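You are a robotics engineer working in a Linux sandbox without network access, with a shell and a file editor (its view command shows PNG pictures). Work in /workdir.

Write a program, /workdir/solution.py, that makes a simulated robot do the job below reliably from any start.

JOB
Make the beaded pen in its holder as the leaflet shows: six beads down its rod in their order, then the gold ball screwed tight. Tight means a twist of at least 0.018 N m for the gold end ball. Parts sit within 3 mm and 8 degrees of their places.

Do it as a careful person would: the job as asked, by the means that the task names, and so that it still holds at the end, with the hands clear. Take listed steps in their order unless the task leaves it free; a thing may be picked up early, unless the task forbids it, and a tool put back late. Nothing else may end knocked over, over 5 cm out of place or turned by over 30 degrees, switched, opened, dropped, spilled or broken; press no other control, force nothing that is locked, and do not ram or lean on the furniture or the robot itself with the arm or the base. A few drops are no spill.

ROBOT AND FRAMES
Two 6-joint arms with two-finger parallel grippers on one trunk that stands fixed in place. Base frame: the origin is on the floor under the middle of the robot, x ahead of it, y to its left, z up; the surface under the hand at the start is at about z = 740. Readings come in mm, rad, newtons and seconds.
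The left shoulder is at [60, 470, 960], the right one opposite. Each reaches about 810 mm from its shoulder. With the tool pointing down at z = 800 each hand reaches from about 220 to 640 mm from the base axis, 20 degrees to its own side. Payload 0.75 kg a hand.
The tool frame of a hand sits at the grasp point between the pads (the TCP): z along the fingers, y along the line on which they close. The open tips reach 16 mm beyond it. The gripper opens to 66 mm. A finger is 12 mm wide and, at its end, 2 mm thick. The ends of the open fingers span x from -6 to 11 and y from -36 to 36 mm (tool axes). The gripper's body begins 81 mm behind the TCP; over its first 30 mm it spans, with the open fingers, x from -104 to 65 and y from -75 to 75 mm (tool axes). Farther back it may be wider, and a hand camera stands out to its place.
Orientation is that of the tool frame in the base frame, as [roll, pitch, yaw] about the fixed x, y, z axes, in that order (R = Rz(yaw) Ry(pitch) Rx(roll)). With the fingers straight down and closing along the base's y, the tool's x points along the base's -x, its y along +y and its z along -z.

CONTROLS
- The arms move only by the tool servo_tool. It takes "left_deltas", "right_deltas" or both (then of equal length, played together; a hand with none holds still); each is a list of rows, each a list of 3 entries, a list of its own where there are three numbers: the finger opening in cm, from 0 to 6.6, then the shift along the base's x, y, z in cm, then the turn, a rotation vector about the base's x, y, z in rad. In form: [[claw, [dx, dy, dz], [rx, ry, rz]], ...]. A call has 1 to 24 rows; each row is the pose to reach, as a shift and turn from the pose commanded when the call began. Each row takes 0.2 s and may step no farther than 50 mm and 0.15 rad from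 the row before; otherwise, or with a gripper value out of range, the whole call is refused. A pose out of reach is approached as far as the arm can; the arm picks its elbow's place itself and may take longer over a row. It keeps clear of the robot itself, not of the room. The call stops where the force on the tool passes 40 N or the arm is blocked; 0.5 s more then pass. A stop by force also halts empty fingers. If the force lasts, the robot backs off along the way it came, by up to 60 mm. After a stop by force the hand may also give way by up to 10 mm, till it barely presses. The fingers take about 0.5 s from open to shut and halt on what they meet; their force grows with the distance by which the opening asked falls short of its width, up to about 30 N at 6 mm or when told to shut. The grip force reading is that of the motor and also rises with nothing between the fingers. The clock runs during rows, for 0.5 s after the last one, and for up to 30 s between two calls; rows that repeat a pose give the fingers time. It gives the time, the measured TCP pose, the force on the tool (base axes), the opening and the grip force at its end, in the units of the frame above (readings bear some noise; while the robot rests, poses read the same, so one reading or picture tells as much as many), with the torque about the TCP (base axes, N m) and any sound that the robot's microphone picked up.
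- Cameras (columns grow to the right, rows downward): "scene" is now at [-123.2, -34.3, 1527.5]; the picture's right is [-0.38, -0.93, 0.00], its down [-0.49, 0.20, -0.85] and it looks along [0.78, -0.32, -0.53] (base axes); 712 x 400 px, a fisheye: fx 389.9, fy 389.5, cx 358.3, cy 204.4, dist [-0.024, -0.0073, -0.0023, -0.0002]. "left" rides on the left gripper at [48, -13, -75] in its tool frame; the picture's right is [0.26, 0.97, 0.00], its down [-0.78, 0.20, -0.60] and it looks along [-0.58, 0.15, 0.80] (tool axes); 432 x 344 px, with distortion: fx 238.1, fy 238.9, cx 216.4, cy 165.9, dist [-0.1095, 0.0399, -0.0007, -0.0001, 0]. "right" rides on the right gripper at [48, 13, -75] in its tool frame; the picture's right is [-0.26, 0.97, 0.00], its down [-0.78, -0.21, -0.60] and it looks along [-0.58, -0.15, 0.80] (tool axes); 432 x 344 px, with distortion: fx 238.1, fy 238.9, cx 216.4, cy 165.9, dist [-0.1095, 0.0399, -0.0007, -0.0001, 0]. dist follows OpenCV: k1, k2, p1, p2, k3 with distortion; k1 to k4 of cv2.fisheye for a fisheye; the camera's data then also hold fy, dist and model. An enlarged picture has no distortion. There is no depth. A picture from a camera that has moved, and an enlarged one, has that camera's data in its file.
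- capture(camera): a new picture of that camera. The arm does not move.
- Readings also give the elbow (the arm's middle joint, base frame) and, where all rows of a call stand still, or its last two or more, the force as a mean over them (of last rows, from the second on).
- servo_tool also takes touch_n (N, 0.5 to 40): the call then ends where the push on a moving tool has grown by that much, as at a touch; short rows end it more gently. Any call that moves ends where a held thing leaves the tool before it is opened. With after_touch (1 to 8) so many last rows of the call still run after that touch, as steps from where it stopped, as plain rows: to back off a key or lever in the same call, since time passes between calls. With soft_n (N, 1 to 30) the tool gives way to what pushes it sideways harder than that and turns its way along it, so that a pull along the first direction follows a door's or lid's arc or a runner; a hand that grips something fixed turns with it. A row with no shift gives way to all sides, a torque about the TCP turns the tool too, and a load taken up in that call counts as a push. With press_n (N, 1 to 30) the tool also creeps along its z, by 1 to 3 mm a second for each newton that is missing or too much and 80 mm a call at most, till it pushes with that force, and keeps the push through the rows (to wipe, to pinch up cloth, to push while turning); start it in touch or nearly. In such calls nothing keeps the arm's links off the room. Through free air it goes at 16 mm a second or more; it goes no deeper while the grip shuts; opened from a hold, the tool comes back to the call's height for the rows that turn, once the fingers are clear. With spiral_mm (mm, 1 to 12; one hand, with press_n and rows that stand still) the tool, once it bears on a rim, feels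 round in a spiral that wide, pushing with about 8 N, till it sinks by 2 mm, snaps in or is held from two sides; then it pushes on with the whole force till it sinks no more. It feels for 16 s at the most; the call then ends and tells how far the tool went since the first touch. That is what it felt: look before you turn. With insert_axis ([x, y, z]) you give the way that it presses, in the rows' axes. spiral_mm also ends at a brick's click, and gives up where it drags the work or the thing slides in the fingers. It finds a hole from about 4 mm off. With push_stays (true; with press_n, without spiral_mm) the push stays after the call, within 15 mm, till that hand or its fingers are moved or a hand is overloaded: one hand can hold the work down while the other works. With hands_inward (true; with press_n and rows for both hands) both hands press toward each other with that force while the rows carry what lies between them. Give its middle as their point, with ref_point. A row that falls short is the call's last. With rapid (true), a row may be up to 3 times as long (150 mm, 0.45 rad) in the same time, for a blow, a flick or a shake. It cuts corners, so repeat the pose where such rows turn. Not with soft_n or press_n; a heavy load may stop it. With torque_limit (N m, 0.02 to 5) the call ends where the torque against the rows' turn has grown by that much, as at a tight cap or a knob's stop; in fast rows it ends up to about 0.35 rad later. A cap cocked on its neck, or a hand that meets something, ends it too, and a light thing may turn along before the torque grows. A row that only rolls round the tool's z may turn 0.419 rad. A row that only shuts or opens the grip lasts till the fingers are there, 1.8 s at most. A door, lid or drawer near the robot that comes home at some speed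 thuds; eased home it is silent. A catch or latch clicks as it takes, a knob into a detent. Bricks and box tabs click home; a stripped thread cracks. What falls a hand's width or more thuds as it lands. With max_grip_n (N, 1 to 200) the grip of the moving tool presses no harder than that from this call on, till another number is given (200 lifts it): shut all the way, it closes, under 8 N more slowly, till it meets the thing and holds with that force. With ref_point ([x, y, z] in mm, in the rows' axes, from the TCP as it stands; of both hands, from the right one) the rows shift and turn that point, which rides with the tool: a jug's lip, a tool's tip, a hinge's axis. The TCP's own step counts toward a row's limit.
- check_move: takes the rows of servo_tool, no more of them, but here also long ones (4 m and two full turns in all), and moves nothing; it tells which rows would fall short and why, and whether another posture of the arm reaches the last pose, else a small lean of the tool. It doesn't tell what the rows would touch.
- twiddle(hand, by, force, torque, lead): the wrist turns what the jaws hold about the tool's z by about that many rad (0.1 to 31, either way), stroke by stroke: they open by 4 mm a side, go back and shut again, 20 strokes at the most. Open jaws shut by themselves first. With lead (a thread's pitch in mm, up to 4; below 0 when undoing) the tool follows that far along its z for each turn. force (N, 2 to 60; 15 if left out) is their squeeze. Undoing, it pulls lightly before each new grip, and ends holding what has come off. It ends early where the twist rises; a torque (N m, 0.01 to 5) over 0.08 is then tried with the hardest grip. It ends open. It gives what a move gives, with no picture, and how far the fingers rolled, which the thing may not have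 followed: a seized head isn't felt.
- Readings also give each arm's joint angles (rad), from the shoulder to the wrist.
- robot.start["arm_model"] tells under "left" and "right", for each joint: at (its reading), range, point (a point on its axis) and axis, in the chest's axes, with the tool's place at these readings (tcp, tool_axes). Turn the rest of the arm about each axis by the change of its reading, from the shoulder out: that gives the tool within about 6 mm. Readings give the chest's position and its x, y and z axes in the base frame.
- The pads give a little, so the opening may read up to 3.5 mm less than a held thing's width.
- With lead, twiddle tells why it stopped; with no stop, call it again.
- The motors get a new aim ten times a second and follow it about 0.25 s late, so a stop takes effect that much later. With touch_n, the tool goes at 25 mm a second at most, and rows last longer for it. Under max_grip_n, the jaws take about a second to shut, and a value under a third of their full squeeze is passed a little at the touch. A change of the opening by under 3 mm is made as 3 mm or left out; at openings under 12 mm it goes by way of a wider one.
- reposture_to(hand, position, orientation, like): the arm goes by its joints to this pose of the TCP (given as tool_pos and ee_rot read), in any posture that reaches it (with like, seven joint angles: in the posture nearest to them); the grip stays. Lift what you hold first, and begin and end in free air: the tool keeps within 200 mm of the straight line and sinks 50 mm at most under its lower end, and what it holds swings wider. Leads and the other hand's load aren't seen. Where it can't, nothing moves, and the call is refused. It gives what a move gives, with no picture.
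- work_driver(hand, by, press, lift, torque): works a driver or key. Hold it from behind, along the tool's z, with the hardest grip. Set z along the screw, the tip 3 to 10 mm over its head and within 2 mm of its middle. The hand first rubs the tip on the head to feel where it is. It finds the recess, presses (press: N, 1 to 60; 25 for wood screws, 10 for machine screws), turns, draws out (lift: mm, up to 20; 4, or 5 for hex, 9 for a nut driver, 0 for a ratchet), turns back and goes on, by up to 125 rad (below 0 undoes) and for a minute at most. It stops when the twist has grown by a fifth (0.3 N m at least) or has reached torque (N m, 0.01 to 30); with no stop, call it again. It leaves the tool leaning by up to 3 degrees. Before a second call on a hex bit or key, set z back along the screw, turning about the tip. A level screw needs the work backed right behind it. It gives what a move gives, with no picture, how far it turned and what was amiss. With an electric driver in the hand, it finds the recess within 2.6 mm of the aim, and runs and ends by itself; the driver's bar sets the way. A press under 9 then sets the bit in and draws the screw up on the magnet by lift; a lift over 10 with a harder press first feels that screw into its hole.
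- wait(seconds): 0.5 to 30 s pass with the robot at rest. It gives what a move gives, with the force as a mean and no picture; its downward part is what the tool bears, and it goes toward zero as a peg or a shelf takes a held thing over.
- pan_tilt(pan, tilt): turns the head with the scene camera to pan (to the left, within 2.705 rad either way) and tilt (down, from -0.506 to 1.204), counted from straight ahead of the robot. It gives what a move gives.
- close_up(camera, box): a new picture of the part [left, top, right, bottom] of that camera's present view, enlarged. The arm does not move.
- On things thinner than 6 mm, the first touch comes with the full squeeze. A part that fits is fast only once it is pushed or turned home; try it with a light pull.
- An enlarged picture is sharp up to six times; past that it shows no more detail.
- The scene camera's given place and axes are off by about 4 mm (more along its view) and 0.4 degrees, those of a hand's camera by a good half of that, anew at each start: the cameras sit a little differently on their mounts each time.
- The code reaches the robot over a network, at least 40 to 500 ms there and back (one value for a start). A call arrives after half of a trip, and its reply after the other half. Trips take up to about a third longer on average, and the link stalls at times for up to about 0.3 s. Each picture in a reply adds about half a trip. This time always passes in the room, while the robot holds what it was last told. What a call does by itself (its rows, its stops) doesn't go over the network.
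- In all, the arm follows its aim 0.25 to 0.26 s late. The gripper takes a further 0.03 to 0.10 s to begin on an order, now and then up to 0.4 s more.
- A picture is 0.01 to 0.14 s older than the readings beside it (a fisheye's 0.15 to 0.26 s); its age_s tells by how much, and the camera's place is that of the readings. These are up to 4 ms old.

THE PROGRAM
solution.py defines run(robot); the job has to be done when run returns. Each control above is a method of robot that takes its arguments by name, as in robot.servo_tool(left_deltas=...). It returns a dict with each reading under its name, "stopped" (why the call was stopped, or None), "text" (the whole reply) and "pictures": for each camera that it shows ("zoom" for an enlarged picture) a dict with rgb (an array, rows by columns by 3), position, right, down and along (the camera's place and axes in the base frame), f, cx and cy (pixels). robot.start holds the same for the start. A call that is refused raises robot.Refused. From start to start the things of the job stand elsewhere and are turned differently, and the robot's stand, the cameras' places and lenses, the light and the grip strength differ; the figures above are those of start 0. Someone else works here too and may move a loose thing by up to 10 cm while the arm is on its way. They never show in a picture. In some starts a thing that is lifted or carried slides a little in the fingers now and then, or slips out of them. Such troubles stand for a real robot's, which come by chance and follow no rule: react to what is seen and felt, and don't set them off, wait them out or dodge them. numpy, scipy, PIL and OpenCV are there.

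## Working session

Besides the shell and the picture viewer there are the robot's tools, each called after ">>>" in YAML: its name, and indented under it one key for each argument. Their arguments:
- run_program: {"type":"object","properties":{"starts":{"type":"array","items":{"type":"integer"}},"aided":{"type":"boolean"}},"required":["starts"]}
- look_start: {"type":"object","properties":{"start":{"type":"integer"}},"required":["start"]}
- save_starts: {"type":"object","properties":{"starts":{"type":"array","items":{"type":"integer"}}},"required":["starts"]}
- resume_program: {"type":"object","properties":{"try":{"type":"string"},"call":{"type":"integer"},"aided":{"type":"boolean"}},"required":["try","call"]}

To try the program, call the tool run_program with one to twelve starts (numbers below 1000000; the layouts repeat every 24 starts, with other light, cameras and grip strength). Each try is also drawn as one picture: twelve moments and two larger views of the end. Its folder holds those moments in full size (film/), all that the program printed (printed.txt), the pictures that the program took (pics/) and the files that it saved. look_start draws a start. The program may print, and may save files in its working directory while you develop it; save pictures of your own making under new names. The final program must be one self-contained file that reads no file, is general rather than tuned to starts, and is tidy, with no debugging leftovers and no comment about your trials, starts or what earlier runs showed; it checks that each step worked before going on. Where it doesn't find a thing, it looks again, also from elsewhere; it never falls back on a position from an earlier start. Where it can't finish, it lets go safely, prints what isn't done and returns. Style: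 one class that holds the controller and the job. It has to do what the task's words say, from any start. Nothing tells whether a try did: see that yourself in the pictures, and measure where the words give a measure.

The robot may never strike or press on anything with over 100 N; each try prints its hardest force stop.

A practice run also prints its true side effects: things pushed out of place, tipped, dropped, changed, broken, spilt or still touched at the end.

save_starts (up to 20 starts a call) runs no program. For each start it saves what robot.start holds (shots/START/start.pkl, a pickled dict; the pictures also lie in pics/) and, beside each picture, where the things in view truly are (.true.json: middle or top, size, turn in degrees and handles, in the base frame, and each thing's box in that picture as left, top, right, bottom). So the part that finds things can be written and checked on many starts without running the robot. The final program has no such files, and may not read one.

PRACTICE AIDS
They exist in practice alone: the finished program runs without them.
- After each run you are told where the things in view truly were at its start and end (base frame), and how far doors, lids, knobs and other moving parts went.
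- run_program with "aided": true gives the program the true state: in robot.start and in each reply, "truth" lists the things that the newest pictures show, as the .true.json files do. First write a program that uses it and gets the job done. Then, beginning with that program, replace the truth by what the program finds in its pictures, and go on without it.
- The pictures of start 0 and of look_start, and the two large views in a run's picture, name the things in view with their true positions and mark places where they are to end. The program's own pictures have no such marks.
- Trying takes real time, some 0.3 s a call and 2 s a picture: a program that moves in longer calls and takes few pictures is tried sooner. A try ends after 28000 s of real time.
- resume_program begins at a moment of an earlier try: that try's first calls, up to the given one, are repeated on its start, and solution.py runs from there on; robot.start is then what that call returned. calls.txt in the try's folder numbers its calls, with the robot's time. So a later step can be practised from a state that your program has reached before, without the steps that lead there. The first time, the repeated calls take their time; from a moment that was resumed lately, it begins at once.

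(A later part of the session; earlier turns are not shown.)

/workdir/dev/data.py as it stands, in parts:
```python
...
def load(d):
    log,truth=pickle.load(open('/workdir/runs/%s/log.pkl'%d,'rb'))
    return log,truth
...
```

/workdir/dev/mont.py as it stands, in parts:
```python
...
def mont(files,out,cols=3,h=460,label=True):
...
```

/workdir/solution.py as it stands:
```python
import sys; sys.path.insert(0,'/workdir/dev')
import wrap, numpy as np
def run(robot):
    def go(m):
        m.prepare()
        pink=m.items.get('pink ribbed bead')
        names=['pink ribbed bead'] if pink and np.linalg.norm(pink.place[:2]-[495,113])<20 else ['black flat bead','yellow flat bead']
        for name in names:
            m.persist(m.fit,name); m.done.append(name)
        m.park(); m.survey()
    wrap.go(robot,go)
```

```bash
cd /workdir && for s in 46 70; do echo == $s; grep -E "BOARD|plan_grasp|survey|RAISE|lower|> lift" runs/040_start$s/log.txt | cut -c1-230 | head -40; done; ls runs/040_start46/dbg | grep board
```

```text
== 46
  18   15.0 = survey pen=[478.0 -46.0] boards=2 gree[472 -280 768]0.80 red [410 -293 766]0.79 purp[483 252 748]0.78 blac[486 -227 763]0.78 blue[538 195 766]0.76 whit[593 -192 748]0.73 teal[402 265 748]0.71 yell[437 -187 763]0.70 p
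  38   61.4  = survey pen=[478.0 -46.0] boards=2 red [410 -293 766]0.80 gree[472 -280 768]0.79 blac[486 -227 763]0.77 purp[483 252 748]0.77 blue[538 195 766]0.76 whit[593 -191 748]0.72 teal[402 265 748]0.69 yell[437 -187 763]0.68 
  38   61.4   = plan_grasp left heading=-112 radial=-39 tilt=37 op=38.1 merit=23.8
  48   84.7   > lift l
  52   88.6    BOARD #10 pink [1094 171] [0.3 0.3 37.6]
  52   88.6    > lower l [0.0 0.0 0.0] [488.9 114.0 773.8] R (-10, 0, 4)
  54   94.3    = lower went=[2.1 -3.6 5.6]
  56   96.9    > lower l [0.0 0.0 0.0] [488.9 114.0 773.8] R range(6, 30, 3)
  57   98.9    = lower went=[1.6 -2.6 -0.5]
  58  129.9    RAISE RuntimeError('the part was jammed on a peg')
  58  129.9   RAISE RuntimeError('the part was jammed on a peg')
  58  129.9  RAISE RuntimeError('the part was jammed on a peg')
  62  136.3  = survey pen=[478.0 -46.0] boards=2 purp[483 252 748]0.82 gree[472 -280 768]0.80 red [410 -293 766]0.79 blac[484 -228 763]0.77 blue[539 191 766]0.76 whit[593 -192 748]0.73 teal[402 265 748]0.70 yell[437 -187 763]0.69 
  62  136.3   = plan_grasp left heading=30 radial=-40 tilt=37 op=38.1 merit=23.8
  72  156.2   > lift l
  76  160.3    BOARD #15 pink [965 11] [-0.9 -0.0 36.2]
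  76  160.3    > lower l [0.0 0.0 0.0] [488.1 94.1 784.3] R (-10, 0, 4)
  79  167.5    = lower went=[1.7 -0.1 0.4]
  81  169.8    > lower l [0.0 0.0 0.0] [488.1 94.1 784.3] R range(6, 30, 3)
  84  174.9    = lower went=[2.6 -3.1 -5.1]
  85  205.7    RAISE RuntimeError('the part was jammed on a peg')
  85  205.7   RAISE RuntimeError('the part was jammed on a peg')
  85  205.7  RAISE RuntimeError('the part was jammed on a peg')
  89  210.6  = survey pen=[478.0 -46.0] boards=2 purp[483 252 748]0.82 red [410 -293 766]0.80 gree[472 -280 768]0.78 blac[484 -228 763]0.78 blue[527 196 766]0.73 whit[593 -191 748]0.72 pink[508 115 762]0.71 teal[402 265 748]0.70 y
  89  210.6   = plan_grasp left heading=-83 radial=-38 tilt=37 op=38.1 merit=23.7
  97  229.9   > lift l
 101  234.0    BOARD #20 pink [60 2077] [-0.4 0.0 39.5]
 117  257.5   > lower l [11.5 -0.7 19.2] [470.1 -47.0 915.2] R [3.0 12.0 21.0 30.0]
 121  264.8   = lower went=[-1.3 -1.1 -29.8]
 128  272.9  = survey pen=[478.0 -46.0] boards=2 purp[483 252 748]0.81 gree[472 -280 768]0.80 red [410 -293 766]0.79 blac[486 -227 763]0.78 blue[527 196 766]0.73 whit[593 -191 748]0.72 teal[402 265 748]0.70 yell[437 -187 763]0.69 
 131  272.9 = survey pen=[478.0 -46.0] boards=2 purp[483 252 748]0.80 gree[472 -280 768]0.79 red [410 -293 766]0.79 blac[486 -227 763]0.78 blue[527 196 766]0.74 whit[593 -191 748]0.71 teal[402 265 748]0.69 yell[437 -187 763]0.69 g
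== 70
  18   12.6 = survey pen=[462.0 -40.0] boards=2 blac[466 -218 763]0.80 gree[452 -270 768]0.80 red [392 -282 766]0.80 blue[524 195 766]0.77 purp[472 252 748]0.77 teal[393 267 748]0.71 whit[569 -186 748]0.70 gold[501 -81 748]0.63 ye
  38   53.5  = survey pen=[462.0 -40.0] boards=2 blac[464 -219 763]0.81 gree[452 -270 768]0.80 red [392 -282 766]0.80 blue[524 195 766]0.78 purp[473 252 748]0.77 teal[393 267 748]0.70 whit[569 -186 748]0.70 gold[501 -81 748]0.63 y
  38   53.5   = plan_grasp left heading=-120 radial=-40 tilt=37 op=38.1 merit=23.7
  51   78.2   > lift l
  55   81.6    BOARD #9 pink [1189 132] [-3.4 0.9 33.7]
  55   81.6    > lower l [0.0 0.0 0.0] [493.5 113.0 774.1] R (-10, 0, 4)
  56   84.4    = lower went=[3.4 -3.4 16.1]
  58   86.4    > lower l [0.0 0.0 0.0] [493.5 113.0 774.1] R range(6, 30, 3)
  61   91.9    = lower went=[4.1 -2.6 -4.6]
  62  122.5    RAISE RuntimeError('the part was jammed on a peg')
  62  122.5   RAISE RuntimeError('the part was jammed on a peg')
  62  122.5  RAISE RuntimeError('the part was jammed on a peg')
  66  128.5  = survey pen=[462.0 -40.0] boards=2 purp[473 252 748]0.81 gree[452 -270 768]0.80 blac[464 -219 763]0.80 red [392 -282 766]0.79 blue[540 182 765]0.77 teal[393 267 748]0.71 whit[569 -186 748]0.69 gold[501 -81 748]0.61 y
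  66  128.5   = plan_grasp left heading=22 radial=-40 tilt=37 op=38.1 merit=23.7
  76  146.9   > lift l
  80  150.4    BOARD #14 pink [869 127] [-2.2 2.3 35.9]
  80  150.4    > lower l [0.0 0.0 0.0] [495.1 91.2 785.1] R (-10, 0, 4)
  81  153.4    = lower went=[1.7 -4.3 16.2]
  83  155.5    > lower l [0.0 0.0 0.0] [495.1 91.2 785.1] R range(6, 30, 3)
  88  163.6    = lower went=[3.5 -2.2 -10.9]
  89  194.2    RAISE RuntimeError('the part was jammed on a peg')
  89  194.2   RAISE RuntimeError('the part was jammed on a peg')
  89  194.2  RAISE RuntimeError('the part was jammed on a peg')
  93  199.0  = survey pen=[462.0 -40.0] boards=2 purp[473 252 748]0.82 gree[452 -270 768]0.80 red [392 -282 766]0.80 blac[464 -219 763]0.80 blue[531 181 766]0.77 teal[393 267 748]0.70 whit[569 -186 748]0.70 gold[501 -81 748]0.62 y
  93  199.0   = plan_grasp left heading=-90 radial=-40 tilt=37 op=38.1 merit=23.7
  96  211.1   = plan_grasp left heading=110 radial=-40 tilt=-0 op=38.1 merit=20.2
 107  232.2   > lift l
 111  235.2    BOARD #20 pink [14 619] [-2.9 2.1 35.4]
 123  252.8   > lower l [11.4 -1.1 18.1] [467.9 -48.8 916.6] R [3.0 12.0 21.0 30.0]
 127  258.4   = lower went=[-1.4 0.4 -30.4]
 134  266.8  = survey pen=[462.0 -40.0] boards=2 purp[473 252 748]0.82 blac[466 -218 763]0.81 gree[452 -270 768]0.80 red [392 -282 766]0.79 blue[531 181 766]0.79 teal[393 267 748]0.71 whit[569 -186 748]0.68 gold[501 -81 748]0.62 y
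 137  266.8 = survey pen=[462.0 -40.0] boards=2 purp[473 252 748]0.81 gree[452 -270 768]0.81 blac[466 -218 763]0.80 red [392 -282 766]0.79 blue[531 181 766]0.79 teal[393 267 748]0.70 whit[569 -186 748]0.69 gold[501 -81 748]0.63 ye
w009_board.png
w010_board.png
w014_board.png
w015_board.png
w019_board.png
w020_board.png
```

View /workdir/runs/040_start46/film.png

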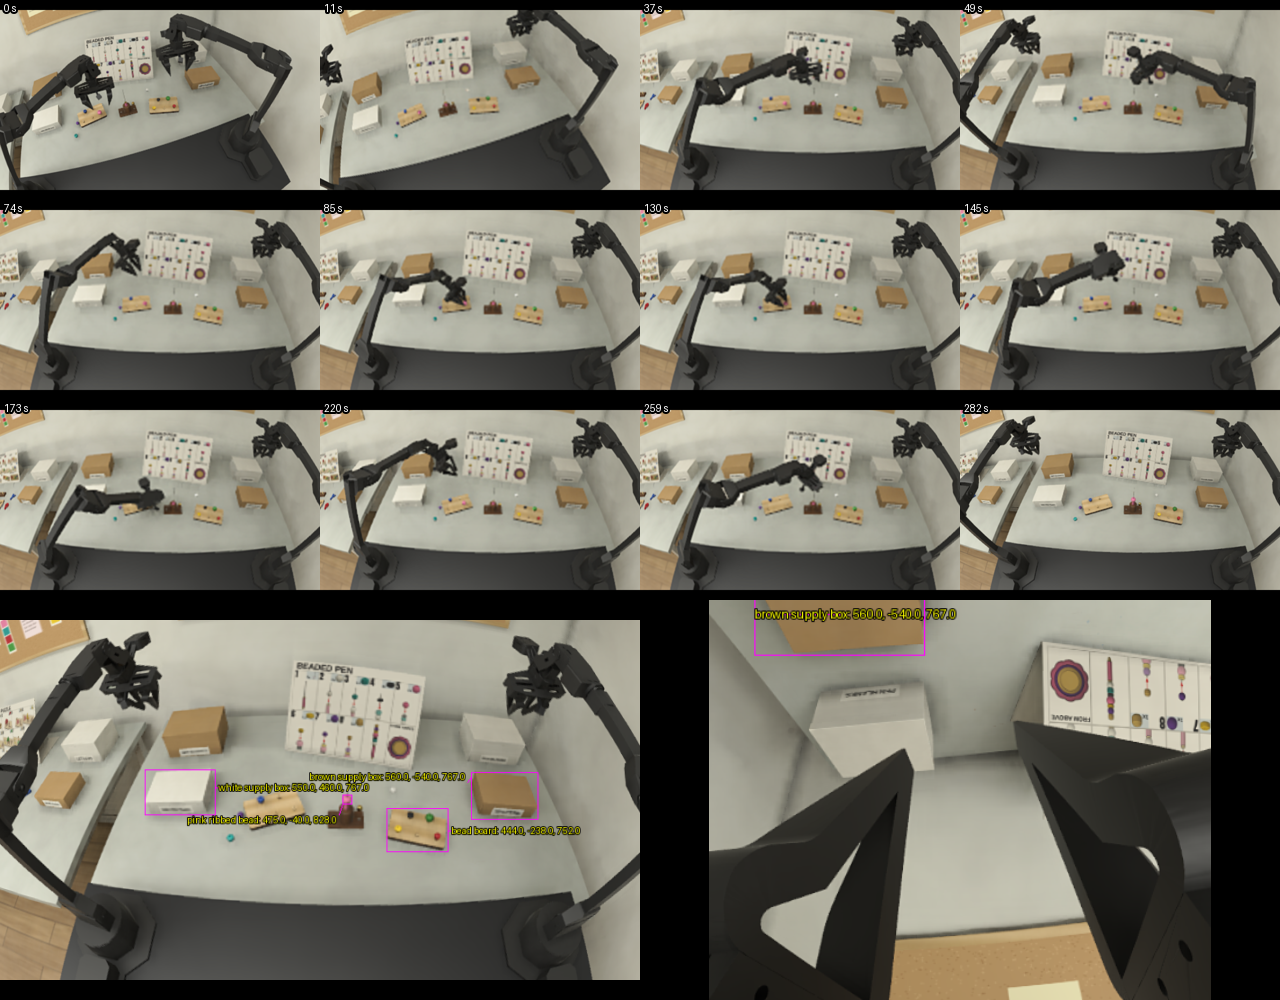

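```bash
cd /workdir && cp dev/job.py solution.py && cp dev/job.py dev/job_041.py && python -c "import ast;ast.parse(open('solution.py').read())" && grep -nE "open\(|pickle|truth|/workdir" solution.py
```

```text
(no output)
```

>>> run_program:
  starts: [204,205,206,207,208,209,210,211,212,213,214,215]
  aided: false

```text
start 204: the program ran to its end; ended at 921 s after 629 calls; force stops 0; side effects: none; picture: runs/041_start204/film.png
truly, at the start (base frame, mm): teal faceted bead middle [407.0, 269.0, 747.0], turned -144.0 degrees; black flat bead middle [475.0, -222.0, 763.0], turned -112.0 degrees; pink ribbed bead middle [490.0, 28.0, 751.0], turned 138.0 degrees; yellow flat bead middle [434.0, -176.0, 763.0], turned -112.0 degrees; purple round bead middle [297.0, 32.0, 760.0], turned -121.0 degrees; gold end ball middle [407.0, -82.0, 748.0], turned 76.0 degrees; blue faceted bead middle [395.0, 107.0, 765.0], turned -105.0 degrees; bead board middle [361.0, 88.0, 752.0], turned -105.0 degrees; pink pen blank middle [475.0, -40.0, 829.0], turned -90.0 degrees; red round bead middle [393.0, -276.0, 766.0], turned -112.0 degrees; green ribbed bead middle [455.0, -272.0, 769.0], turned -112.0 degrees; bead board middle [439.0, -237.0, 752.0], turned -112.0 degrees; brown supply box middle [560.0, -540.0, 767.0], turned -94.0 degrees
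truly, at the end (base frame, mm): teal faceted bead middle [474.0, -40.0, 841.0], turned -35.0 degrees; pink ribbed bead middle [474.0, -40.0, 869.0], turned 168.0 degrees; yellow flat bead middle [474.0, -40.0, 885.0], turned 122.0 degrees; purple round bead middle [474.0, -40.0, 898.0], turned -142.0 degrees; gold end ball middle [474.0, -41.0, 915.0], turned 116.0 degrees; white supply box middle [550.0, 460.0, 767.0], turned -87.0 degrees; green ribbed bead middle [454.0, -272.0, 769.0], turned -112.0 degrees; brown supply box middle [560.0, -540.0, 767.0], turned -94.0 degrees; bead board middle [438.0, -237.0, 752.0], turned -112.0 degrees
The pen is finished.

start 205: the program ran to its end; ended at 758 s after 641 calls; force stops 0; side effects: none; picture: runs/041_start205/film.png
truly, at the start (base frame, mm): white round bead middle [457.0, -306.0, 760.0], turned -10.0 degrees; teal faceted bead middle [429.0, -65.0, 747.0], turned -138.0 degrees; black flat bead middle [504.0, -215.0, 763.0], turned -118.0 degrees; pink ribbed bead middle [418.0, 294.0, 751.0], turned 171.0 degrees; yellow flat bead middle [467.0, -165.0, 763.0], turned -118.0 degrees; purple round bead middle [596.0, 76.0, 748.0], turned -74.0 degrees; gold end ball middle [358.0, 135.0, 748.0], turned 71.0 degrees; pink pen blank middle [475.0, -40.0, 829.0], turned -90.0 degrees; bead board middle [475.0, 145.0, 752.0], turned -90.0 degrees; blue faceted bead middle [503.0, 172.0, 765.0], turned -90.0 degrees; red round bead middle [416.0, -261.0, 766.0], turned -118.0 degrees; green ribbed bead middle [479.0, -263.0, 769.0], turned -118.0 degrees; bead board middle [466.0, -226.0, 752.0], turned -118.0 degrees; leaflet middle [725.0, -67.0, 873.0], turned -91.0 degrees
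truly, at the end (base frame, mm): teal faceted bead middle [475.0, -40.0, 841.0], turned -90.0 degrees; black flat bead middle [475.0, -40.0, 854.0], turned -121.0 degrees; pink ribbed bead middle [476.0, -40.0, 869.0], turned -19.0 degrees; yellow flat bead middle [475.0, -40.0, 885.0], turned 150.0 degrees; purple round bead middle [475.0, -40.0, 898.0], turned -71.0 degrees; gold end ball middle [475.0, -40.0, 915.0], turned 3.0 degrees; white supply box middle [550.0, 460.0, 767.0], turned -87.0 degrees; brown supply box middle [560.0, -540.0, 767.0], turned -94.0 degrees; bead board middle [465.0, -227.0, 752.0], turned -119.0 degrees; blue faceted bead middle [503.0, 172.0, 765.0], turned -90.0 degrees
The pen is finished.

start 206: the program ran to its end; ended at 771 s after 634 calls; force stops 0; side effects: none; picture: runs/041_start206/film.png
truly, at the start (base frame, mm): white round bead middle [410.0, 124.0, 748.0], turned 125.0 degrees; teal faceted bead middle [538.0, 146.0, 752.0], turned 180.0 degrees; black flat bead middle [569.0, -79.0, 763.0], turned -57.0 degrees; pink ribbed bead middle [405.0, 175.0, 751.0], turned 64.0 degrees; yellow flat bead middle [507.0, -86.0, 763.0], turned -57.0 degrees; gold end ball middle [573.0, 146.0, 748.0], turned -121.0 degrees; pink pen blank middle [525.0, 110.0, 829.0], turned -90.0 degrees; bead board middle [525.0, 295.0, 752.0], turned -90.0 degrees; blue faceted bead middle [553.0, 322.0, 765.0], turned -90.0 degrees; bead board middle [560.0, -116.0, 752.0], turned -57.0 degrees; red round bead middle [566.0, -177.0, 766.0], turned -57.0 degrees; green ribbed bead middle [598.0, -124.0, 769.0], turned -57.0 degrees
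truly, at the end (base frame, mm): white round bead middle [525.0, 109.0, 825.0], turned 25.0 degrees; teal faceted bead middle [525.0, 110.0, 841.0], turned -78.0 degrees; black flat bead middle [525.0, 110.0, 854.0], turned -159.0 degrees; pink ribbed bead middle [525.0, 109.0, 869.0], turned -63.0 degrees; yellow flat bead middle [525.0, 109.0, 885.0], turned -54.0 degrees; purple round bead middle [525.0, 109.0, 898.0], turned -20.0 degrees; gold end ball middle [525.0, 110.0, 915.0], turned -117.0 degrees; blue faceted bead middle [553.0, 322.0, 765.0], turned -90.0 degrees; brown supply box middle [610.0, -390.0, 767.0], turned -94.0 degrees; bead board middle [525.0, 295.0, 752.0], turned -90.0 degrees; white supply box middle [600.0, 610.0, 767.0], turned -87.0 degrees
The pen is finished.

start 207: the program ran to its end; ended at 729 s after 653 calls; force stops 0; side effects: none; picture: runs/041_start207/film.png
truly, at the start (base frame, mm): white round bead middle [577.0, -146.0, 748.0], turned 84.0 degrees; black flat bead middle [543.0, -145.0, 763.0], turned -97.0 degrees; pink ribbed bead middle [563.0, 228.0, 751.0], turned -125.0 degrees; yellow flat bead middle [491.0, -112.0, 763.0], turned -97.0 degrees; purple round bead middle [581.0, 48.0, 748.0], turned 109.0 degrees; gold end ball middle [406.0, -17.0, 748.0], turned 141.0 degrees; pink pen blank middle [475.0, 60.0, 829.0], turned -90.0 degrees; bead board middle [475.0, 245.0, 752.0], turned -90.0 degrees; red round bead middle [478.0, -219.0, 766.0], turned -97.0 degrees; bead board middle [512.0, -169.0, 752.0], turned -97.0 degrees; green ribbed bead middle [537.0, -199.0, 769.0], turned -97.0 degrees; leaflet middle [722.0, 149.0, 873.0], turned -85.0 degrees; brown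 supply box middle [560.0, -440.0, 767.0], turned -94.0 degrees
truly, at the end (base frame, mm): teal faceted bead middle [475.0, 60.0, 841.0], turned 59.0 degrees; black flat bead middle [475.0, 60.0, 854.0], turned 8.0 degrees; pink ribbed bead middle [475.0, 60.0, 869.0], turned -165.0 degrees; yellow flat bead middle [475.0, 60.0, 885.0], turned -40.0 degrees; purple round bead middle [475.0, 60.0, 898.0], turned 48.0 degrees; gold end ball middle [475.0, 60.0, 915.0], turned 85.0 degrees; brown supply box middle [560.0, -440.0, 767.0], turned -94.0 degrees; white supply box middle [550.0, 560.0, 767.0], turned -87.0 degrees; bead board middle [475.0, 245.0, 752.0], turned -90.0 degrees
Setback: the last bead doesn't show on the rod
The pen is finished.

start 208: the program ran to its end; ended at 766 s after 606 calls; force stops 0; side effects: none; picture: runs/041_start208/film.png
truly, at the start (base frame, mm): white round bead middle [545.0, 170.0, 748.0], turned 117.0 degrees; teal faceted bead middle [541.0, 236.0, 747.0], turned 178.0 degrees; black flat bead middle [422.0, -17.0, 763.0], turned -118.0 degrees; pink ribbed bead middle [448.0, 485.0, 751.0], turned -117.0 degrees; yellow flat bead middle [386.0, 33.0, 763.0], turned -118.0 degrees; purple round bead middle [605.0, 441.0, 749.0], turned -104.0 degrees; gold end ball middle [442.0, 102.0, 748.0], turned 89.0 degrees; red round bead middle [335.0, -62.0, 766.0], turned -118.0 degrees; green ribbed bead middle [397.0, -65.0, 769.0], turned -118.0 degrees; bead board middle [385.0, -28.0, 752.0], turned -118.0 degrees; pink pen blank middle [475.0, 160.0, 829.0], turned -90.0 degrees; bead board middle [521.0, 345.0, 752.0], turned -110.0 degrees; blue faceted bead middle [557.0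, 361.0, 765.0], turned -110.0 degrees; brown supply box middle [560.0, -340.0, 767.0], turned -94.0 degrees
truly, at the end (base frame, mm): white round bead middle [475.0, 160.0, 825.0], turned 159.0 degrees; teal faceted bead middle [475.0, 160.0, 841.0], turned -156.0 degrees; black flat bead middle [475.0, 160.0, 854.0], turned -111.0 degrees; pink ribbed bead middle [475.0, 160.0, 869.0], turned 49.0 degrees; yellow flat bead middle [475.0, 160.0, 885.0], turned -111.0 degrees; purple round bead middle [475.0, 160.0, 898.0], turned -24.0 degrees; gold end ball middle [475.0, 160.0, 915.0], turned -50.0 degrees; blue faceted bead middle [557.0, 361.0, 765.0], turned -110.0 degrees; brown supply box middle [560.0, -340.0, 767.0], turned -94.0 degrees; bead board middle [521.0, 345.0, 752.0], turned -110.0 degrees; pink pen blank middle [475.0, 160.0, 829.0], turned -94.0 degrees; white supply box middle [550.0, 660.0, 767.0], turned -87.0 degrees
Setback: the purple round bead isn't where it seemed to be
The pen is finished.

start 209: the program ran to its end; ended at 692 s after 570 calls; force stops 0; side effects: none; picture: runs/041_start209/film.png
truly, at the start (base frame, mm): white round bead middle [590.0, -112.0, 748.0], turned 110.0 degrees; teal faceted bead middle [381.0, -47.0, 747.0], turned -34.0 degrees; black flat bead middle [494.0, -65.0, 763.0], turned -90.0 degrees; pink ribbed bead middle [599.0, 81.0, 751.0], turned 49.0 degrees; yellow flat bead middle [438.0, -39.0, 763.0], turned -90.0 degrees; purple round bead middle [487.0, 217.0, 748.0], turned 156.0 degrees; gold end ball middle [551.0, 126.0, 748.0], turned 9.0 degrees; pink pen blank middle [475.0, 60.0, 829.0], turned -90.0 degrees; red round bead middle [439.0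, -147.0, 766.0], turned -90.0 degrees; bead board middle [467.0, -92.0, 752.0], turned -90.0 degrees; green ribbed bead middle [495.0, -119.0, 769.0], turned -90.0 degrees; bead board middle [549.0, 259.0, 752.0], turned -84.0 degrees; blue faceted bead middle [574.0, 289.0, 765.0], turned -84.0 degrees
truly, at the end (base frame, mm): teal faceted bead middle [475.0, 60.0, 841.0], turned -25.0 degrees; black flat bead middle [475.0, 60.0, 854.0], turned -20.0 degrees; pink ribbed bead middle [475.0, 60.0, 869.0], turned 59.0 degrees; yellow flat bead middle [475.0, 60.0, 885.0], turned -111.0 degrees; purple round bead middle [475.0, 60.0, 898.0], turned 103.0 degrees; gold end ball middle [475.0, 60.0, 915.0], turned -42.0 degrees; brown supply box middle [560.0, -440.0, 767.0], turned -94.0 degrees; blue faceted bead middle [574.0, 289.0, 765.0], turned -84.0 degrees; white supply box middle [550.0, 560.0, 767.0], turned -87.0 degrees; bead board middle [549.0, 259.0, 752.0], turned -84.0 degrees; red round bead middle [437.0, -149.0, 766.0], turned -90.0 degrees
The pen is finished.

start 210: the program ran to its end; ended at 746 s after 642 calls; force stops 0; side effects: none; picture: runs/041_start210/film.png
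truly, at the start (base frame, mm): white round bead middle [555.0, -116.0, 748.0], turned 170.0 degrees; teal faceted bead middle [601.0, 1.0, 747.0], turned 83.0 degrees; black flat bead middle [478.0, -194.0, 763.0], turned -87.0 degrees; pink ribbed bead middle [381.0, 173.0, 751.0], turned -123.0 degrees; yellow flat bead middle [420.0, -170.0, 763.0], turned -87.0 degrees; purple round bead middle [534.0, 274.0, 760.0], turned 149.0 degrees; gold end ball middle [567.0, 200.0, 748.0], turned 10.0 degrees; red round bead middle [426.0, -278.0, 766.0], turned -87.0 degrees; green ribbed bead middle [480.0, -248.0, 769.0], turned -87.0 degrees; bead board middle [451.0, -223.0, 752.0], turned -87.0 degrees; pink pen blank middle [475.0, 10.0, 829.0], turned -90.0 degrees; bead board middle [479.0, 206.0, 752.0], turned -98.0 degrees; blue faceted bead middle [510.0, 229.0, 765.0], turned -98.0 degrees; brown supply box middle [560.0, -490.0, 767.0], turned -94.0 degrees
truly, at the end (base frame, mm): teal faceted bead middle [475.0, 10.0, 841.0], turned 49.0 degrees; black flat bead middle [475.0, 10.0, 854.0], turned 37.0 degrees; pink ribbed bead middle [475.0, 10.0, 869.0], turned 61.0 degrees; yellow flat bead middle [475.0, 10.0, 885.0], turned 70.0 degrees; purple round bead middle [475.0, 10.0, 898.0], turned 16.0 degrees; gold end ball middle [475.0, 10.0, 915.0], turned -65.0 degrees; brown supply box middle [560.0, -490.0, 767.0], turned -94.0 degrees; white supply box middle [550.0, 510.0, 767.0], turned -87.0 degrees; red round bead middle [426.0, -278.0, 766.0], turned -87.0 degrees; blue faceted bead middle [510.0, 229.0, 765.0], turned -98.0 degrees; bead board middle [451.0, -222.0, 752.0], turned -87.0 degrees; bead board middle [479.0, 206.0,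 752.0], turned -98.0 degrees
Setback: the teal faceted bead isn't where it seemed to be
The pen is finished.

start 211: the program ran to its end; ended at 842 s after 717 calls; force stops 0; side effects: none; picture: runs/041_start211/film.png
truly, at the start (base frame, mm): white round bead middle [408.0, -31.0, 748.0], turned -99.0 degrees; teal faceted bead middle [426.0, 26.0, 747.0], turned 132.0 degrees; black flat bead middle [395.0, -184.0, 763.0], turned -67.0 degrees; pink ribbed bead middle [375.0, 176.0, 751.0], turned -136.0 degrees; yellow flat bead middle [333.0, -181.0, 763.0], turned -67.0 degrees; purple round bead middle [602.0, -159.0, 748.0], turned 8.0 degrees; green ribbed bead middle [416.0, -234.0, 769.0], turned -67.0 degrees; bead board middle [380.0, -220.0, 752.0], turned -67.0 degrees; pink pen blank middle [475.0, -40.0, 829.0], turned -90.0 degrees; red round bead middle [375.0, -281.0, 766.0], turned -67.0 degrees; bead board middle [475.0, 145.0, 752.0], turned -90.0 degrees; blue faceted bead middle [503.0, 172.0, 765.0], turned -90.0 degrees
truly, at the end (base frame, mm): white round bead middle [475.0, -40.0, 825.0], turned -120.0 degrees; teal faceted bead middle [475.0, -40.0, 841.0], turned 176.0 degrees; black flat bead middle [475.0, -40.0, 854.0], turned 142.0 degrees; pink ribbed bead middle [475.0, -40.0, 869.0], turned 59.0 degrees; yellow flat bead middle [475.0, -40.0, 885.0], turned 137.0 degrees; purple round bead middle [475.0, -40.0, 898.0], turned 32.0 degrees; gold end ball middle [474.0, -40.0, 915.0], turned -49.0 degrees; white supply box middle [550.0, 460.0, 767.0], turned -87.0 degrees; brown supply box middle [560.0, -540.0, 767.0], turned -94.0 degrees; green ribbed bead middle [417.0, -234.0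, 769.0], turned -68.0 degrees; blue faceted bead middle [503.0, 172.0, 765.0], turned -90.0 degrees; bead board middle [380.0, -219.0, 752.0], turned -68.0 degrees
The pen is finished.

start 212: the program ran to its end; ended at 855 s after 608 calls; force stops 0; side effects: none; picture: runs/041_start212/film.png
truly, at the start (base frame, mm): white round bead middle [358.0, 33.0, 748.0], turned -144.0 degrees; teal faceted bead middle [569.0, 26.0, 747.0], turned 49.0 degrees; black flat bead middle [493.0, -178.0, 763.0], turned -81.0 degrees; pink ribbed bead middle [365.0, -42.0, 751.0], turned 147.0 degrees; yellow flat bead middle [434.0, -160.0, 763.0], turned -81.0 degrees; purple round bead middle [597.0, 134.0, 748.0], turned 23.0 degrees; gold end ball middle [423.0, 157.0, 760.0], turned 16.0 degrees; bead board middle [446.0, 122.0, 752.0], turned -87.0 degrees; blue faceted bead middle [473.0, 150.0, 765.0], turned -87.0 degrees; pink pen blank middle [475.0, -40.0, 829.0], turned -90.0 degrees; red round bead middle [451.0, -267.0, 766.0], turned -81.0 degrees; green ribbed bead middle [502.0, -231.0, 769.0], turned -81.0 degrees; bead board middle [470.0, -209.0, 752.0], turned -81.0 degrees
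truly, at the end (base frame, mm): white round bead middle [475.0, -40.0, 825.0], turned -167.0 degrees; teal faceted bead middle [475.0, -40.0, 841.0], turned 41.0 degrees; black flat bead middle [475.0, -40.0, 854.0], turned -163.0 degrees; pink ribbed bead middle [475.0, -40.0, 869.0], turned -123.0 degrees; yellow flat bead middle [475.0, -40.0, 885.0], turned 147.0 degrees; purple round bead middle [475.0, -40.0, 898.0], turned 51.0 degrees; gold end ball middle [475.0, -40.0, 915.0], turned -153.0 degrees; white supply box middle [550.0, 460.0, 767.0], turned -87.0 degrees; brown supply box middle [560.0, -540.0, 767.0], turned -94.0 degrees; bead board middle [468.0, -210.0, 752.0], turned -80.0 degrees; blue faceted bead middle [473.0, 150.0, 765.0], turned -87.0 degrees
The pen is finished.

start 213: the program ran to its end; ended at 791 s after 654 calls; force stops 0; side effects: none; picture: runs/041_start213/film.png
truly, at the start (base frame, mm): white round bead middle [560.0, -84.0, 760.0], turned -128.0 degrees; teal faceted bead middle [486.0, 116.0, 750.0], turned 78.0 degrees; black flat bead middle [538.0, -134.0, 763.0], turned -99.0 degrees; pink ribbed bead middle [607.0, 201.0, 751.0], turned -109.0 degrees; yellow flat bead middle [487.0, -98.0, 763.0], turned -99.0 degrees; purple round bead middle [369.0, 209.0, 748.0], turned 168.0 degrees; gold end ball middle [362.0, 7.0, 748.0], turned 145.0 degrees; pink pen blank middle [475.0, 60.0, 829.0], turned -90.0 degrees; bead board middle [463.0, 251.0, 752.0], turned -82.0 degrees; red round bead middle [470.0, -205.0, 766.0], turned -99.0 degrees; green ribbed bead middle [530.0, -187.0, 769.0], turned -99.0 degrees; bead board middle [506.0, -156.0, 752.0], turned -99.0 degrees
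truly, at the end (base frame, mm): teal faceted bead middle [474.0, 60.0, 841.0], turned -41.0 degrees; black flat bead middle [475.0, 60.0, 854.0], turned -14.0 degrees; pink ribbed bead middle [474.0, 60.0, 869.0], turned -131.0 degrees; yellow flat bead middle [474.0, 61.0, 885.0], turned -87.0 degrees; purple round bead middle [474.0, 61.0, 898.0], turned -36.0 degrees; gold end ball middle [475.0, 60.0, 915.0], turned 120.0 degrees; brown supply box middle [560.0, -440.0, 767.0], turned -94.0 degrees; white supply box middle [550.0, 560.0, 767.0], turned -87.0 degrees; red round bead middle [470.0, -203.0, 766.0], turned -99.0 degrees; bead board middle [463.0, 251.0, 752.0], turned -82.0 degrees
Setback: the white round bead isn't where it seemed to be
The pen is finished.

start 214: the program ran to its end; ended at 1203 s after 751 calls; force stops 0; side effects: none; picture: runs/041_start214/film.png
truly, at the start (base frame, mm): teal faceted bead middle [400.0, 269.0, 747.0], turned 73.0 degrees; black flat bead middle [478.0, -219.0, 763.0], turned -104.0 degrees; pink ribbed bead middle [495.0, 113.0, 770.0], turned 137.0 degrees; yellow flat bead middle [431.0, -179.0, 763.0], turned -104.0 degrees; gold end ball middle [513.0, -80.0, 748.0], turned -61.0 degrees; pink pen blank middle [475.0, -40.0, 829.0], turned -90.0 degrees; bead board middle [512.0, 166.0, 752.0], turned -79.0 degrees; blue faceted bead middle [534.0, 198.0, 765.0], turned -79.0 degrees; red round bead middle [404.0, -284.0, 766.0], turned -104.0 degrees; green ribbed bead middle [465.0, -271.0, 769.0], turned -104.0 degrees; bead board middle [444.0, -238.0, 752.0], turned -104.0 degrees
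truly, at the end (base frame, mm): teal faceted bead middle [475.0, -40.0, 841.0], turned -161.0 degrees; black flat bead middle [475.0, -40.0, 854.0], turned 21.0 degrees; pink ribbed bead middle [475.0, -40.0, 869.0], turned -159.0 degrees; yellow flat bead middle [475.0, -41.0, 885.0], turned 112.0 degrees; purple round bead middle [475.0, -41.0, 898.0], turned 20.0 degrees; gold end ball middle [475.0, -41.0, 915.0], turned 179.0 degrees; white supply box middle [550.0, 460.0, 767.0], turned -87.0 degrees; brown supply box middle [560.0, -540.0, 767.0], turned -94.0 degrees; blue faceted bead middle [478.0, 222.0, 762.0], turned -89.0 degrees; bead board middle [443.0, -238.0, 752.0], turned -104.0 degrees
Setback: the part was jammed on a peg
Setback: the part was jammed on a peg
Setback: the right arm stopped short: stopped in row 4 (right hand): the held thing left the tool; the commanded pose is now the measured one
The pen is finished.

start 215: the program ran to its end; ended at 1026 s after 768 calls; force stops 0; side effects: none; picture: runs/041_start215/film.png
truly, at the start (base frame, mm): white round bead middle [418.0, 14.0, 748.0], turned 87.0 degrees; teal faceted bead middle [367.0, -221.0, 747.0], turned 151.0 degrees; black flat bead middle [583.0, -176.0, 763.0], turned -70.0 degrees; pink ribbed bead middle [581.0, 47.0, 751.0], turned 78.0 degrees; yellow flat bead middle [521.0, -170.0, 763.0], turned -70.0 degrees; gold end ball middle [413.0, 278.0, 748.0], turned -102.0 degrees; pink pen blank middle [475.0, -40.0, 829.0], turned -90.0 degrees; red round bead middle [558.0, -272.0, 766.0], turned -70.0 degrees; blue faceted bead middle [475.0, 191.0, 765.0], turned -61.0 degrees; bead board middle [566.0, -211.0, 752.0], turned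 -70.0 degrees; bead board middle [464.0, 154.0, 752.0], turned -61.0 degrees; green ribbed bead middle [602.0, -227.0, 769.0], turned -70.0 degrees
truly, at the end (base frame, mm): white round bead middle [475.0, -40.0, 825.0], turned 101.0 degrees; teal faceted bead middle [475.0, -40.0, 841.0], turned -42.0 degrees; pink ribbed bead middle [475.0, -40.0, 869.0], turned 63.0 degrees; yellow flat bead middle [475.0, -40.0, 885.0], turned -55.0 degrees; purple round bead middle [475.0, -40.0, 898.0], turned 87.0 degrees; gold end ball middle [474.0, -40.0, 915.0], turned -173.0 degrees; white supply box middle [550.0, 460.0, 767.0], turned -87.0 degrees; brown supply box middle [560.0, -540.0, 767.0], turned -94.0 degrees; green ribbed bead middle [602.0, -228.0, 769.0], turned -70.0 degrees; blue faceted bead middle [475.0, 191.0, 765.0], turned -61.0 degrees; bead board middle [566.0, -212.0, 752.0], turned -70.0 degrees
Setback: the right arm stopped short: stopped in row 4 (right hand): the held thing left the tool; the commanded pose is now the measured one
Setback: the right arm stopped short: stopped in row 1 (right hand): the held thing left the tool; the commanded pose is now the measured one
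Setback: the right arm stopped short: stopped in row 4 (right hand): the held thing left the tool; the commanded pose is now the measured one
Setback: the right arm stopped short: stopped in row 4 (right hand): the held thing left the tool; the commanded pose is now the measured one
The pen is finished.
```

View /workdir/runs/041_start214/film.png

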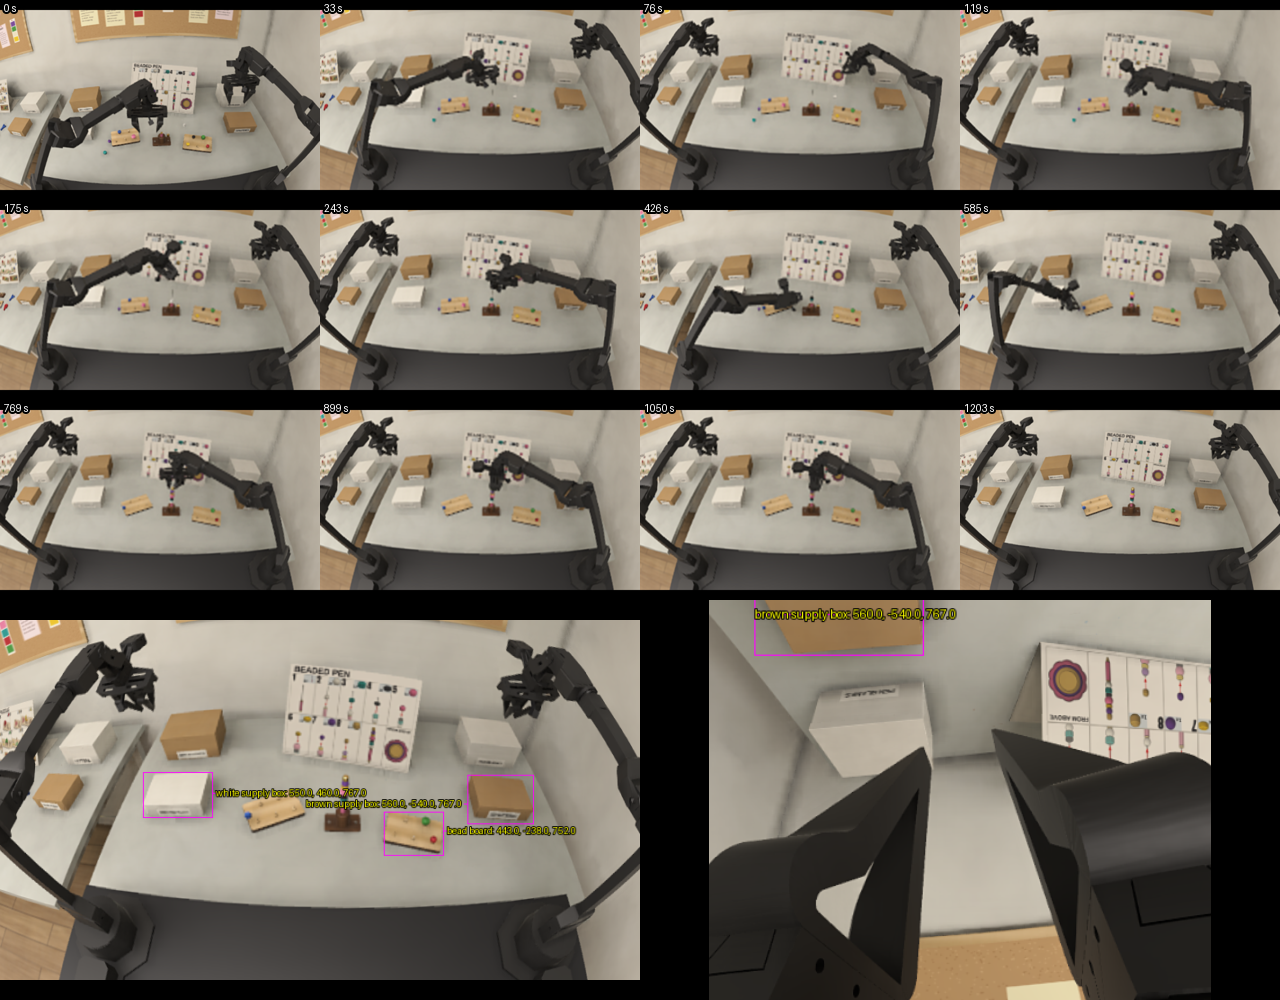

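```bash
cd /workdir; ls runs/041_start214 runs/041_start214/film; ls runs/041_start214/pics | wc -l; ls runs/041_start214/pics | grep -E "scene|zoom" | grep png | head -100 | tr '\n' ' '; sed -n 1,5p runs/041_start214/calls.txt; grep -n "wait" runs/041_start214/calls.txt
```

```text
runs/041_start214:
calls.txt
film
film.png
pics
printed.txt
solution.py

runs/041_start214/film:
00_0s.png
01_33s.png
02_76s.png
03_119s.png
04_175s.png
05_243s.png
06_426s.png
07_585s.png
08_769s.png
09_899s.png
10_1050s.png
11_1203s.png
494
000_scene.png 004_zoom.png 007_zoom.png 012_zoom.png 014_zoom.png 017_scene.png 018_zoom.png 019_zoom.png 020_zoom.png 021_zoom.png 026_zoom.png 029_zoom.png 038_zoom.png 040_zoom.png 045_zoom.png 046_zoom.png 051_zoom.png 056_zoom.png 059_zoom.png 062_zoom.png 067_zoom.png 073_zoom.png 076_zoom.png 079_zoom.png 091_zoom.png 097_zoom.png 098_zoom.png 100_zoom.png 101_zoom.png 102_zoom.png 106_zoom.png 109_zoom.png 113_zoom.png 118_zoom.png 124_zoom.png 126_zoom.png 130_zoom.png 136_zoom.png 142_zoom.png 143_zoom.png 144_zoom.png 146_zoom.png 147_zoom.png 151_zoom.png 153_zoom.png 155_zoom.png 157_zoom.png 160_zoom.png 162_zoom.png 166_zoom.png 169_zoom.png 172_zoom.png 180_zoom.png 185_zoom.png 186_zoom.png 187_zoom.png 189_zoom.png 190_zoom.png 193_zoom.png 196_zoom.png 202_zoom.png 204_zoom.png 208_zoom.png 218_zoom.png 219_zoom.png 222_zoom.png 225_zoom.png 230_zoom.png 232_zoom.png 235_zoom.png 251_zoom.png 252_zoom.png 255_zoom.png 257_zoom.png 259_zoom.png 262_zoom.png 265_zoom.png 266_zoom.png 270_zoom.png 272_zoom.png 276_zoom.png 286_zoom.png 291_zoom.png 292_zoom.png 293_zoom.png 294_zoom.png 296_zoom.png 299_zoom.png 301_zoom.png 305_zoom.png 307_zoom.png 311_zoom.png 312_zoom.png 316_zoom.png 318_zoom.png 321_zoom.png 332_zoom.png 337_zoom.png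 338_zoom.png 339_zoom.png 1 1.9 s reposture_to
2 3.2 s servo_tool
3 4.9 s servo_tool
4 5.3 s close_up
5 6.8 s servo_tool
181:181 341.7 s wait
211:211 426.0 s wait
```

```bash
cd /workdir && sed -n 160,240p runs/041_start214/calls.txt | tr '\n' ';'; python - <<'E'
import glob,json,cv2
for f in sorted(glob.glob('runs/041_start214/pics/*_zoom.png')):
    n=int(f.split('/')[-1][:3])
    if 140<n<260: print(n,cv2.imread(f).shape[:2],end='; ')
E
cat dev/mont.py
```

```text
160 281.8 s servo_tool;161 284.0 s servo_tool;162 284.4 s close_up;163 286.8 s servo_tool;164 287.2 s close_up;165 289.0 s servo_tool;166 290.3 s servo_tool;167 291.6 s servo_tool;168 292.9 s servo_tool;169 294.3 s servo_tool;170 294.7 s close_up;171 296.7 s servo_tool;172 297.1 s close_up;173 299.1 s servo_tool;174 300.6 s servo_tool;175 301.0 s close_up;176 304.2 s servo_tool;177 306.3 s servo_tool;178 307.4 s servo_tool;179 308.7 s servo_tool;180 310.8 s servo_tool;181 341.7 s wait;182 346.7 s servo_tool;183 348.0 s servo_tool;184 348.5 s close_up;185 349.1 s close_up;186 357.4 s servo_tool;187 359.6 s servo_tool;188 359.9 s close_up;189 364.1 s servo_tool;190 364.5 s close_up;191 366.3 s servo_tool;192 367.6 s servo_tool;193 369.1 s servo_tool;194 370.6 s servo_tool;195 371.1 s close_up;196 373.1 s servo_tool;197 373.5 s close_up;198 375.6 s servo_tool;199 377.3 s servo_tool;200 377.7 s close_up;201 380.6 s servo_tool;202 382.4 s servo_tool;203 383.9 s servo_tool;204 385.0 s servo_tool;205 386.3 s servo_tool;206 388.2 s servo_tool;207 389.9 s servo_tool;208 391.7 s servo_tool;209 393.6 s servo_tool;210 395.1 s servo_tool;211 426.0 s wait;212 429.9 s servo_tool;213 431.3 s servo_tool;214 431.7 s close_up;215 432.3 s close_up;216 440.2 s servo_tool;217 442.4 s servo_tool;218 442.8 s close_up;219 445.2 s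 servo_tool;220 445.6 s close_up;221 447.4 s servo_tool;222 447.8 s close_up;223 449.8 s servo_tool;224 450.2 s close_up;225 452.5 s servo_tool;226 454.0 s servo_tool;227 454.4 s close_up;228 455.1 s close_up;229 459.3 s servo_tool;230 460.8 s servo_tool;231 462.4 s servo_tool;232 462.8 s close_up;233 465.3 s servo_tool;234 465.7 s close_up;235 467.6 s servo_tool;236 469.2 s servo_tool;237 470.5 s servo_tool;238 470.9 s close_up;239 472.7 s servo_tool;240 474.2 s servo_tool;142 (712, 712); 143 (712, 712); 144 (712, 712); 146 (712, 712); 147 (712, 712); 151 (343, 432); 153 (343, 432); 155 (343, 432); 157 (343, 432); 160 (343, 432); 162 (343, 432); 166 (343, 432); 169 (343, 432); 172 (343, 432); 180 (343, 432); 185 (712, 712); 186 (712, 712); 187 (712, 712); 189 (712, 712); 190 (712, 712); 193 (343, 432); 196 (343, 432); 202 (343, 432); 204 (343, 432); 208 (343, 432); 218 (712, 712); 219 (712, 712); 222 (343, 432); 225 (343, 432); 230 (343, 432); 232 (343, 432); 235 (343, 432); 251 (712, 712); 252 (712, 712); 255 (343, 432); 257 (343, 432); 259 (343, 432); import sys,cv2,numpy as np
def mont(files,out,cols=3,h=460,label=True):
    ims=[]
    for f in files:
        im=cv2.imread(f) if isinstance(f,str) else f
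        s=min(h/im.shape[0],h*1.3/im.shape[1]); im=cv2.resize(im,None,fx=s,fy=s,interpolation=cv2.INTER_AREA if s<1 else cv2.INTER_CUBIC)
        if label and isinstance(f,str): cv2.putText(im,f.split('/')[-1][:-4],(3,16),0,0.5,(0,255,255),1)
        ims.append(im)
    W=max(i.shape[1] for i in ims);H=max(i.shape[0] for i in ims)
    rows=(len(ims)+cols-1)//cols; M=np.zeros((rows*H,cols*W,3),np.uint8)
    for k,im in enumerate(ims): M[k//cols*H:k//cols*H+im.shape[0],k%cols*W:k%cols*W+im.shape[1]]=im
    cv2.imwrite(out,M)
if __name__=='__main__':
    mont(sys.argv[4:],sys.argv[1],int(sys.argv[2]),int(sys.argv[3]))
```

```bash
cd /workdir && python - <<'E'
import glob,json,cv2
out=[]
for f in sorted(glob.glob('runs/041_start214/pics/*.png')):
    n=int(f.split('/')[-1][:3])
    if 140<n<345: out.append(f"{n}{f.split('_')[-1][0]}{'S' if cv2.imread(f).shape[0]==712 else ''}")
print(' '.join(out))
E
ls runs/041_start214/pics | grep -v png | head -5; cat runs/041_start214/pics/142_zoom.json
```

```text
142zS 143zS 144zS 146zS 147zS 151z 153z 155z 157z 160z 162z 166z 169z 172z 180z 185zS 186zS 187zS 189zS 190zS 193z 196z 202z 204z 208z 218zS 219zS 222z 225z 230z 232z 235z 251zS 252zS 255z 257z 259z 262z 265z 266z 270z 272z 276z 286z 291zS 292zS 293zS 294zS 296zS 299z 301z 305z 307z 311z 312z 316z 318z 321z 332z 337zS 338zS 339zS 340zS 341zS 344z
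000_left.json
000_right.json
000_scene.json
004_zoom.json
007_zoom.json
{"position": [-127.9, 2.2, 1503.1], "right": [0.0281, -0.9996, 0.0], "down": [-0.7502, -0.0211, -0.6608], "along": [0.6606, 0.0186, -0.7505], "f": 1063.2, "cx": 659.4, "cy": 303.4, "age_s": 0.209}
```

```bash
cd /workdir && python - <<'E'
import sys,json,cv2,numpy as np
sys.path.insert(0,'dev')
from mont import mont
import job
d='runs/041_start214/pics/'
ims=[]
for n in (146,147,186,187,189,190,218,219,251,252,293,294,338,339):
    j=json.load(open(d+f'{n:03d}_zoom.json')); j={k:np.array(v) for k,v in j.items()}
    im=cv2.imread(d+f'{n:03d}_zoom.png')
    c=np.array([505,170,752.])-j['position']; u=np.array([c@j['right'],c@j['down']])/(c@j['along'])*j['f']+[j['cx'],j['cy']]
    if 100<u[0]<612 and 100<u[1]<612 and j['f']<1500:
        cr=cv2.getRectSubPix(im,(240,200),tuple(map(float,u))); cr=cv2.resize(cr,None,fx=1.7,fy=1.7,interpolation=cv2.INTER_CUBIC)
        cv2.putText(cr,str(n),(3,16),0,0.5,(0,0,255),1); ims.append(cr)
ims+= [d+f'{n}_zoom.png' for n in (204,208,230,232,235,262,265,266)]
mont(ims,'/tmp/m.png',4,300)
E
```

```text
(no output)
```

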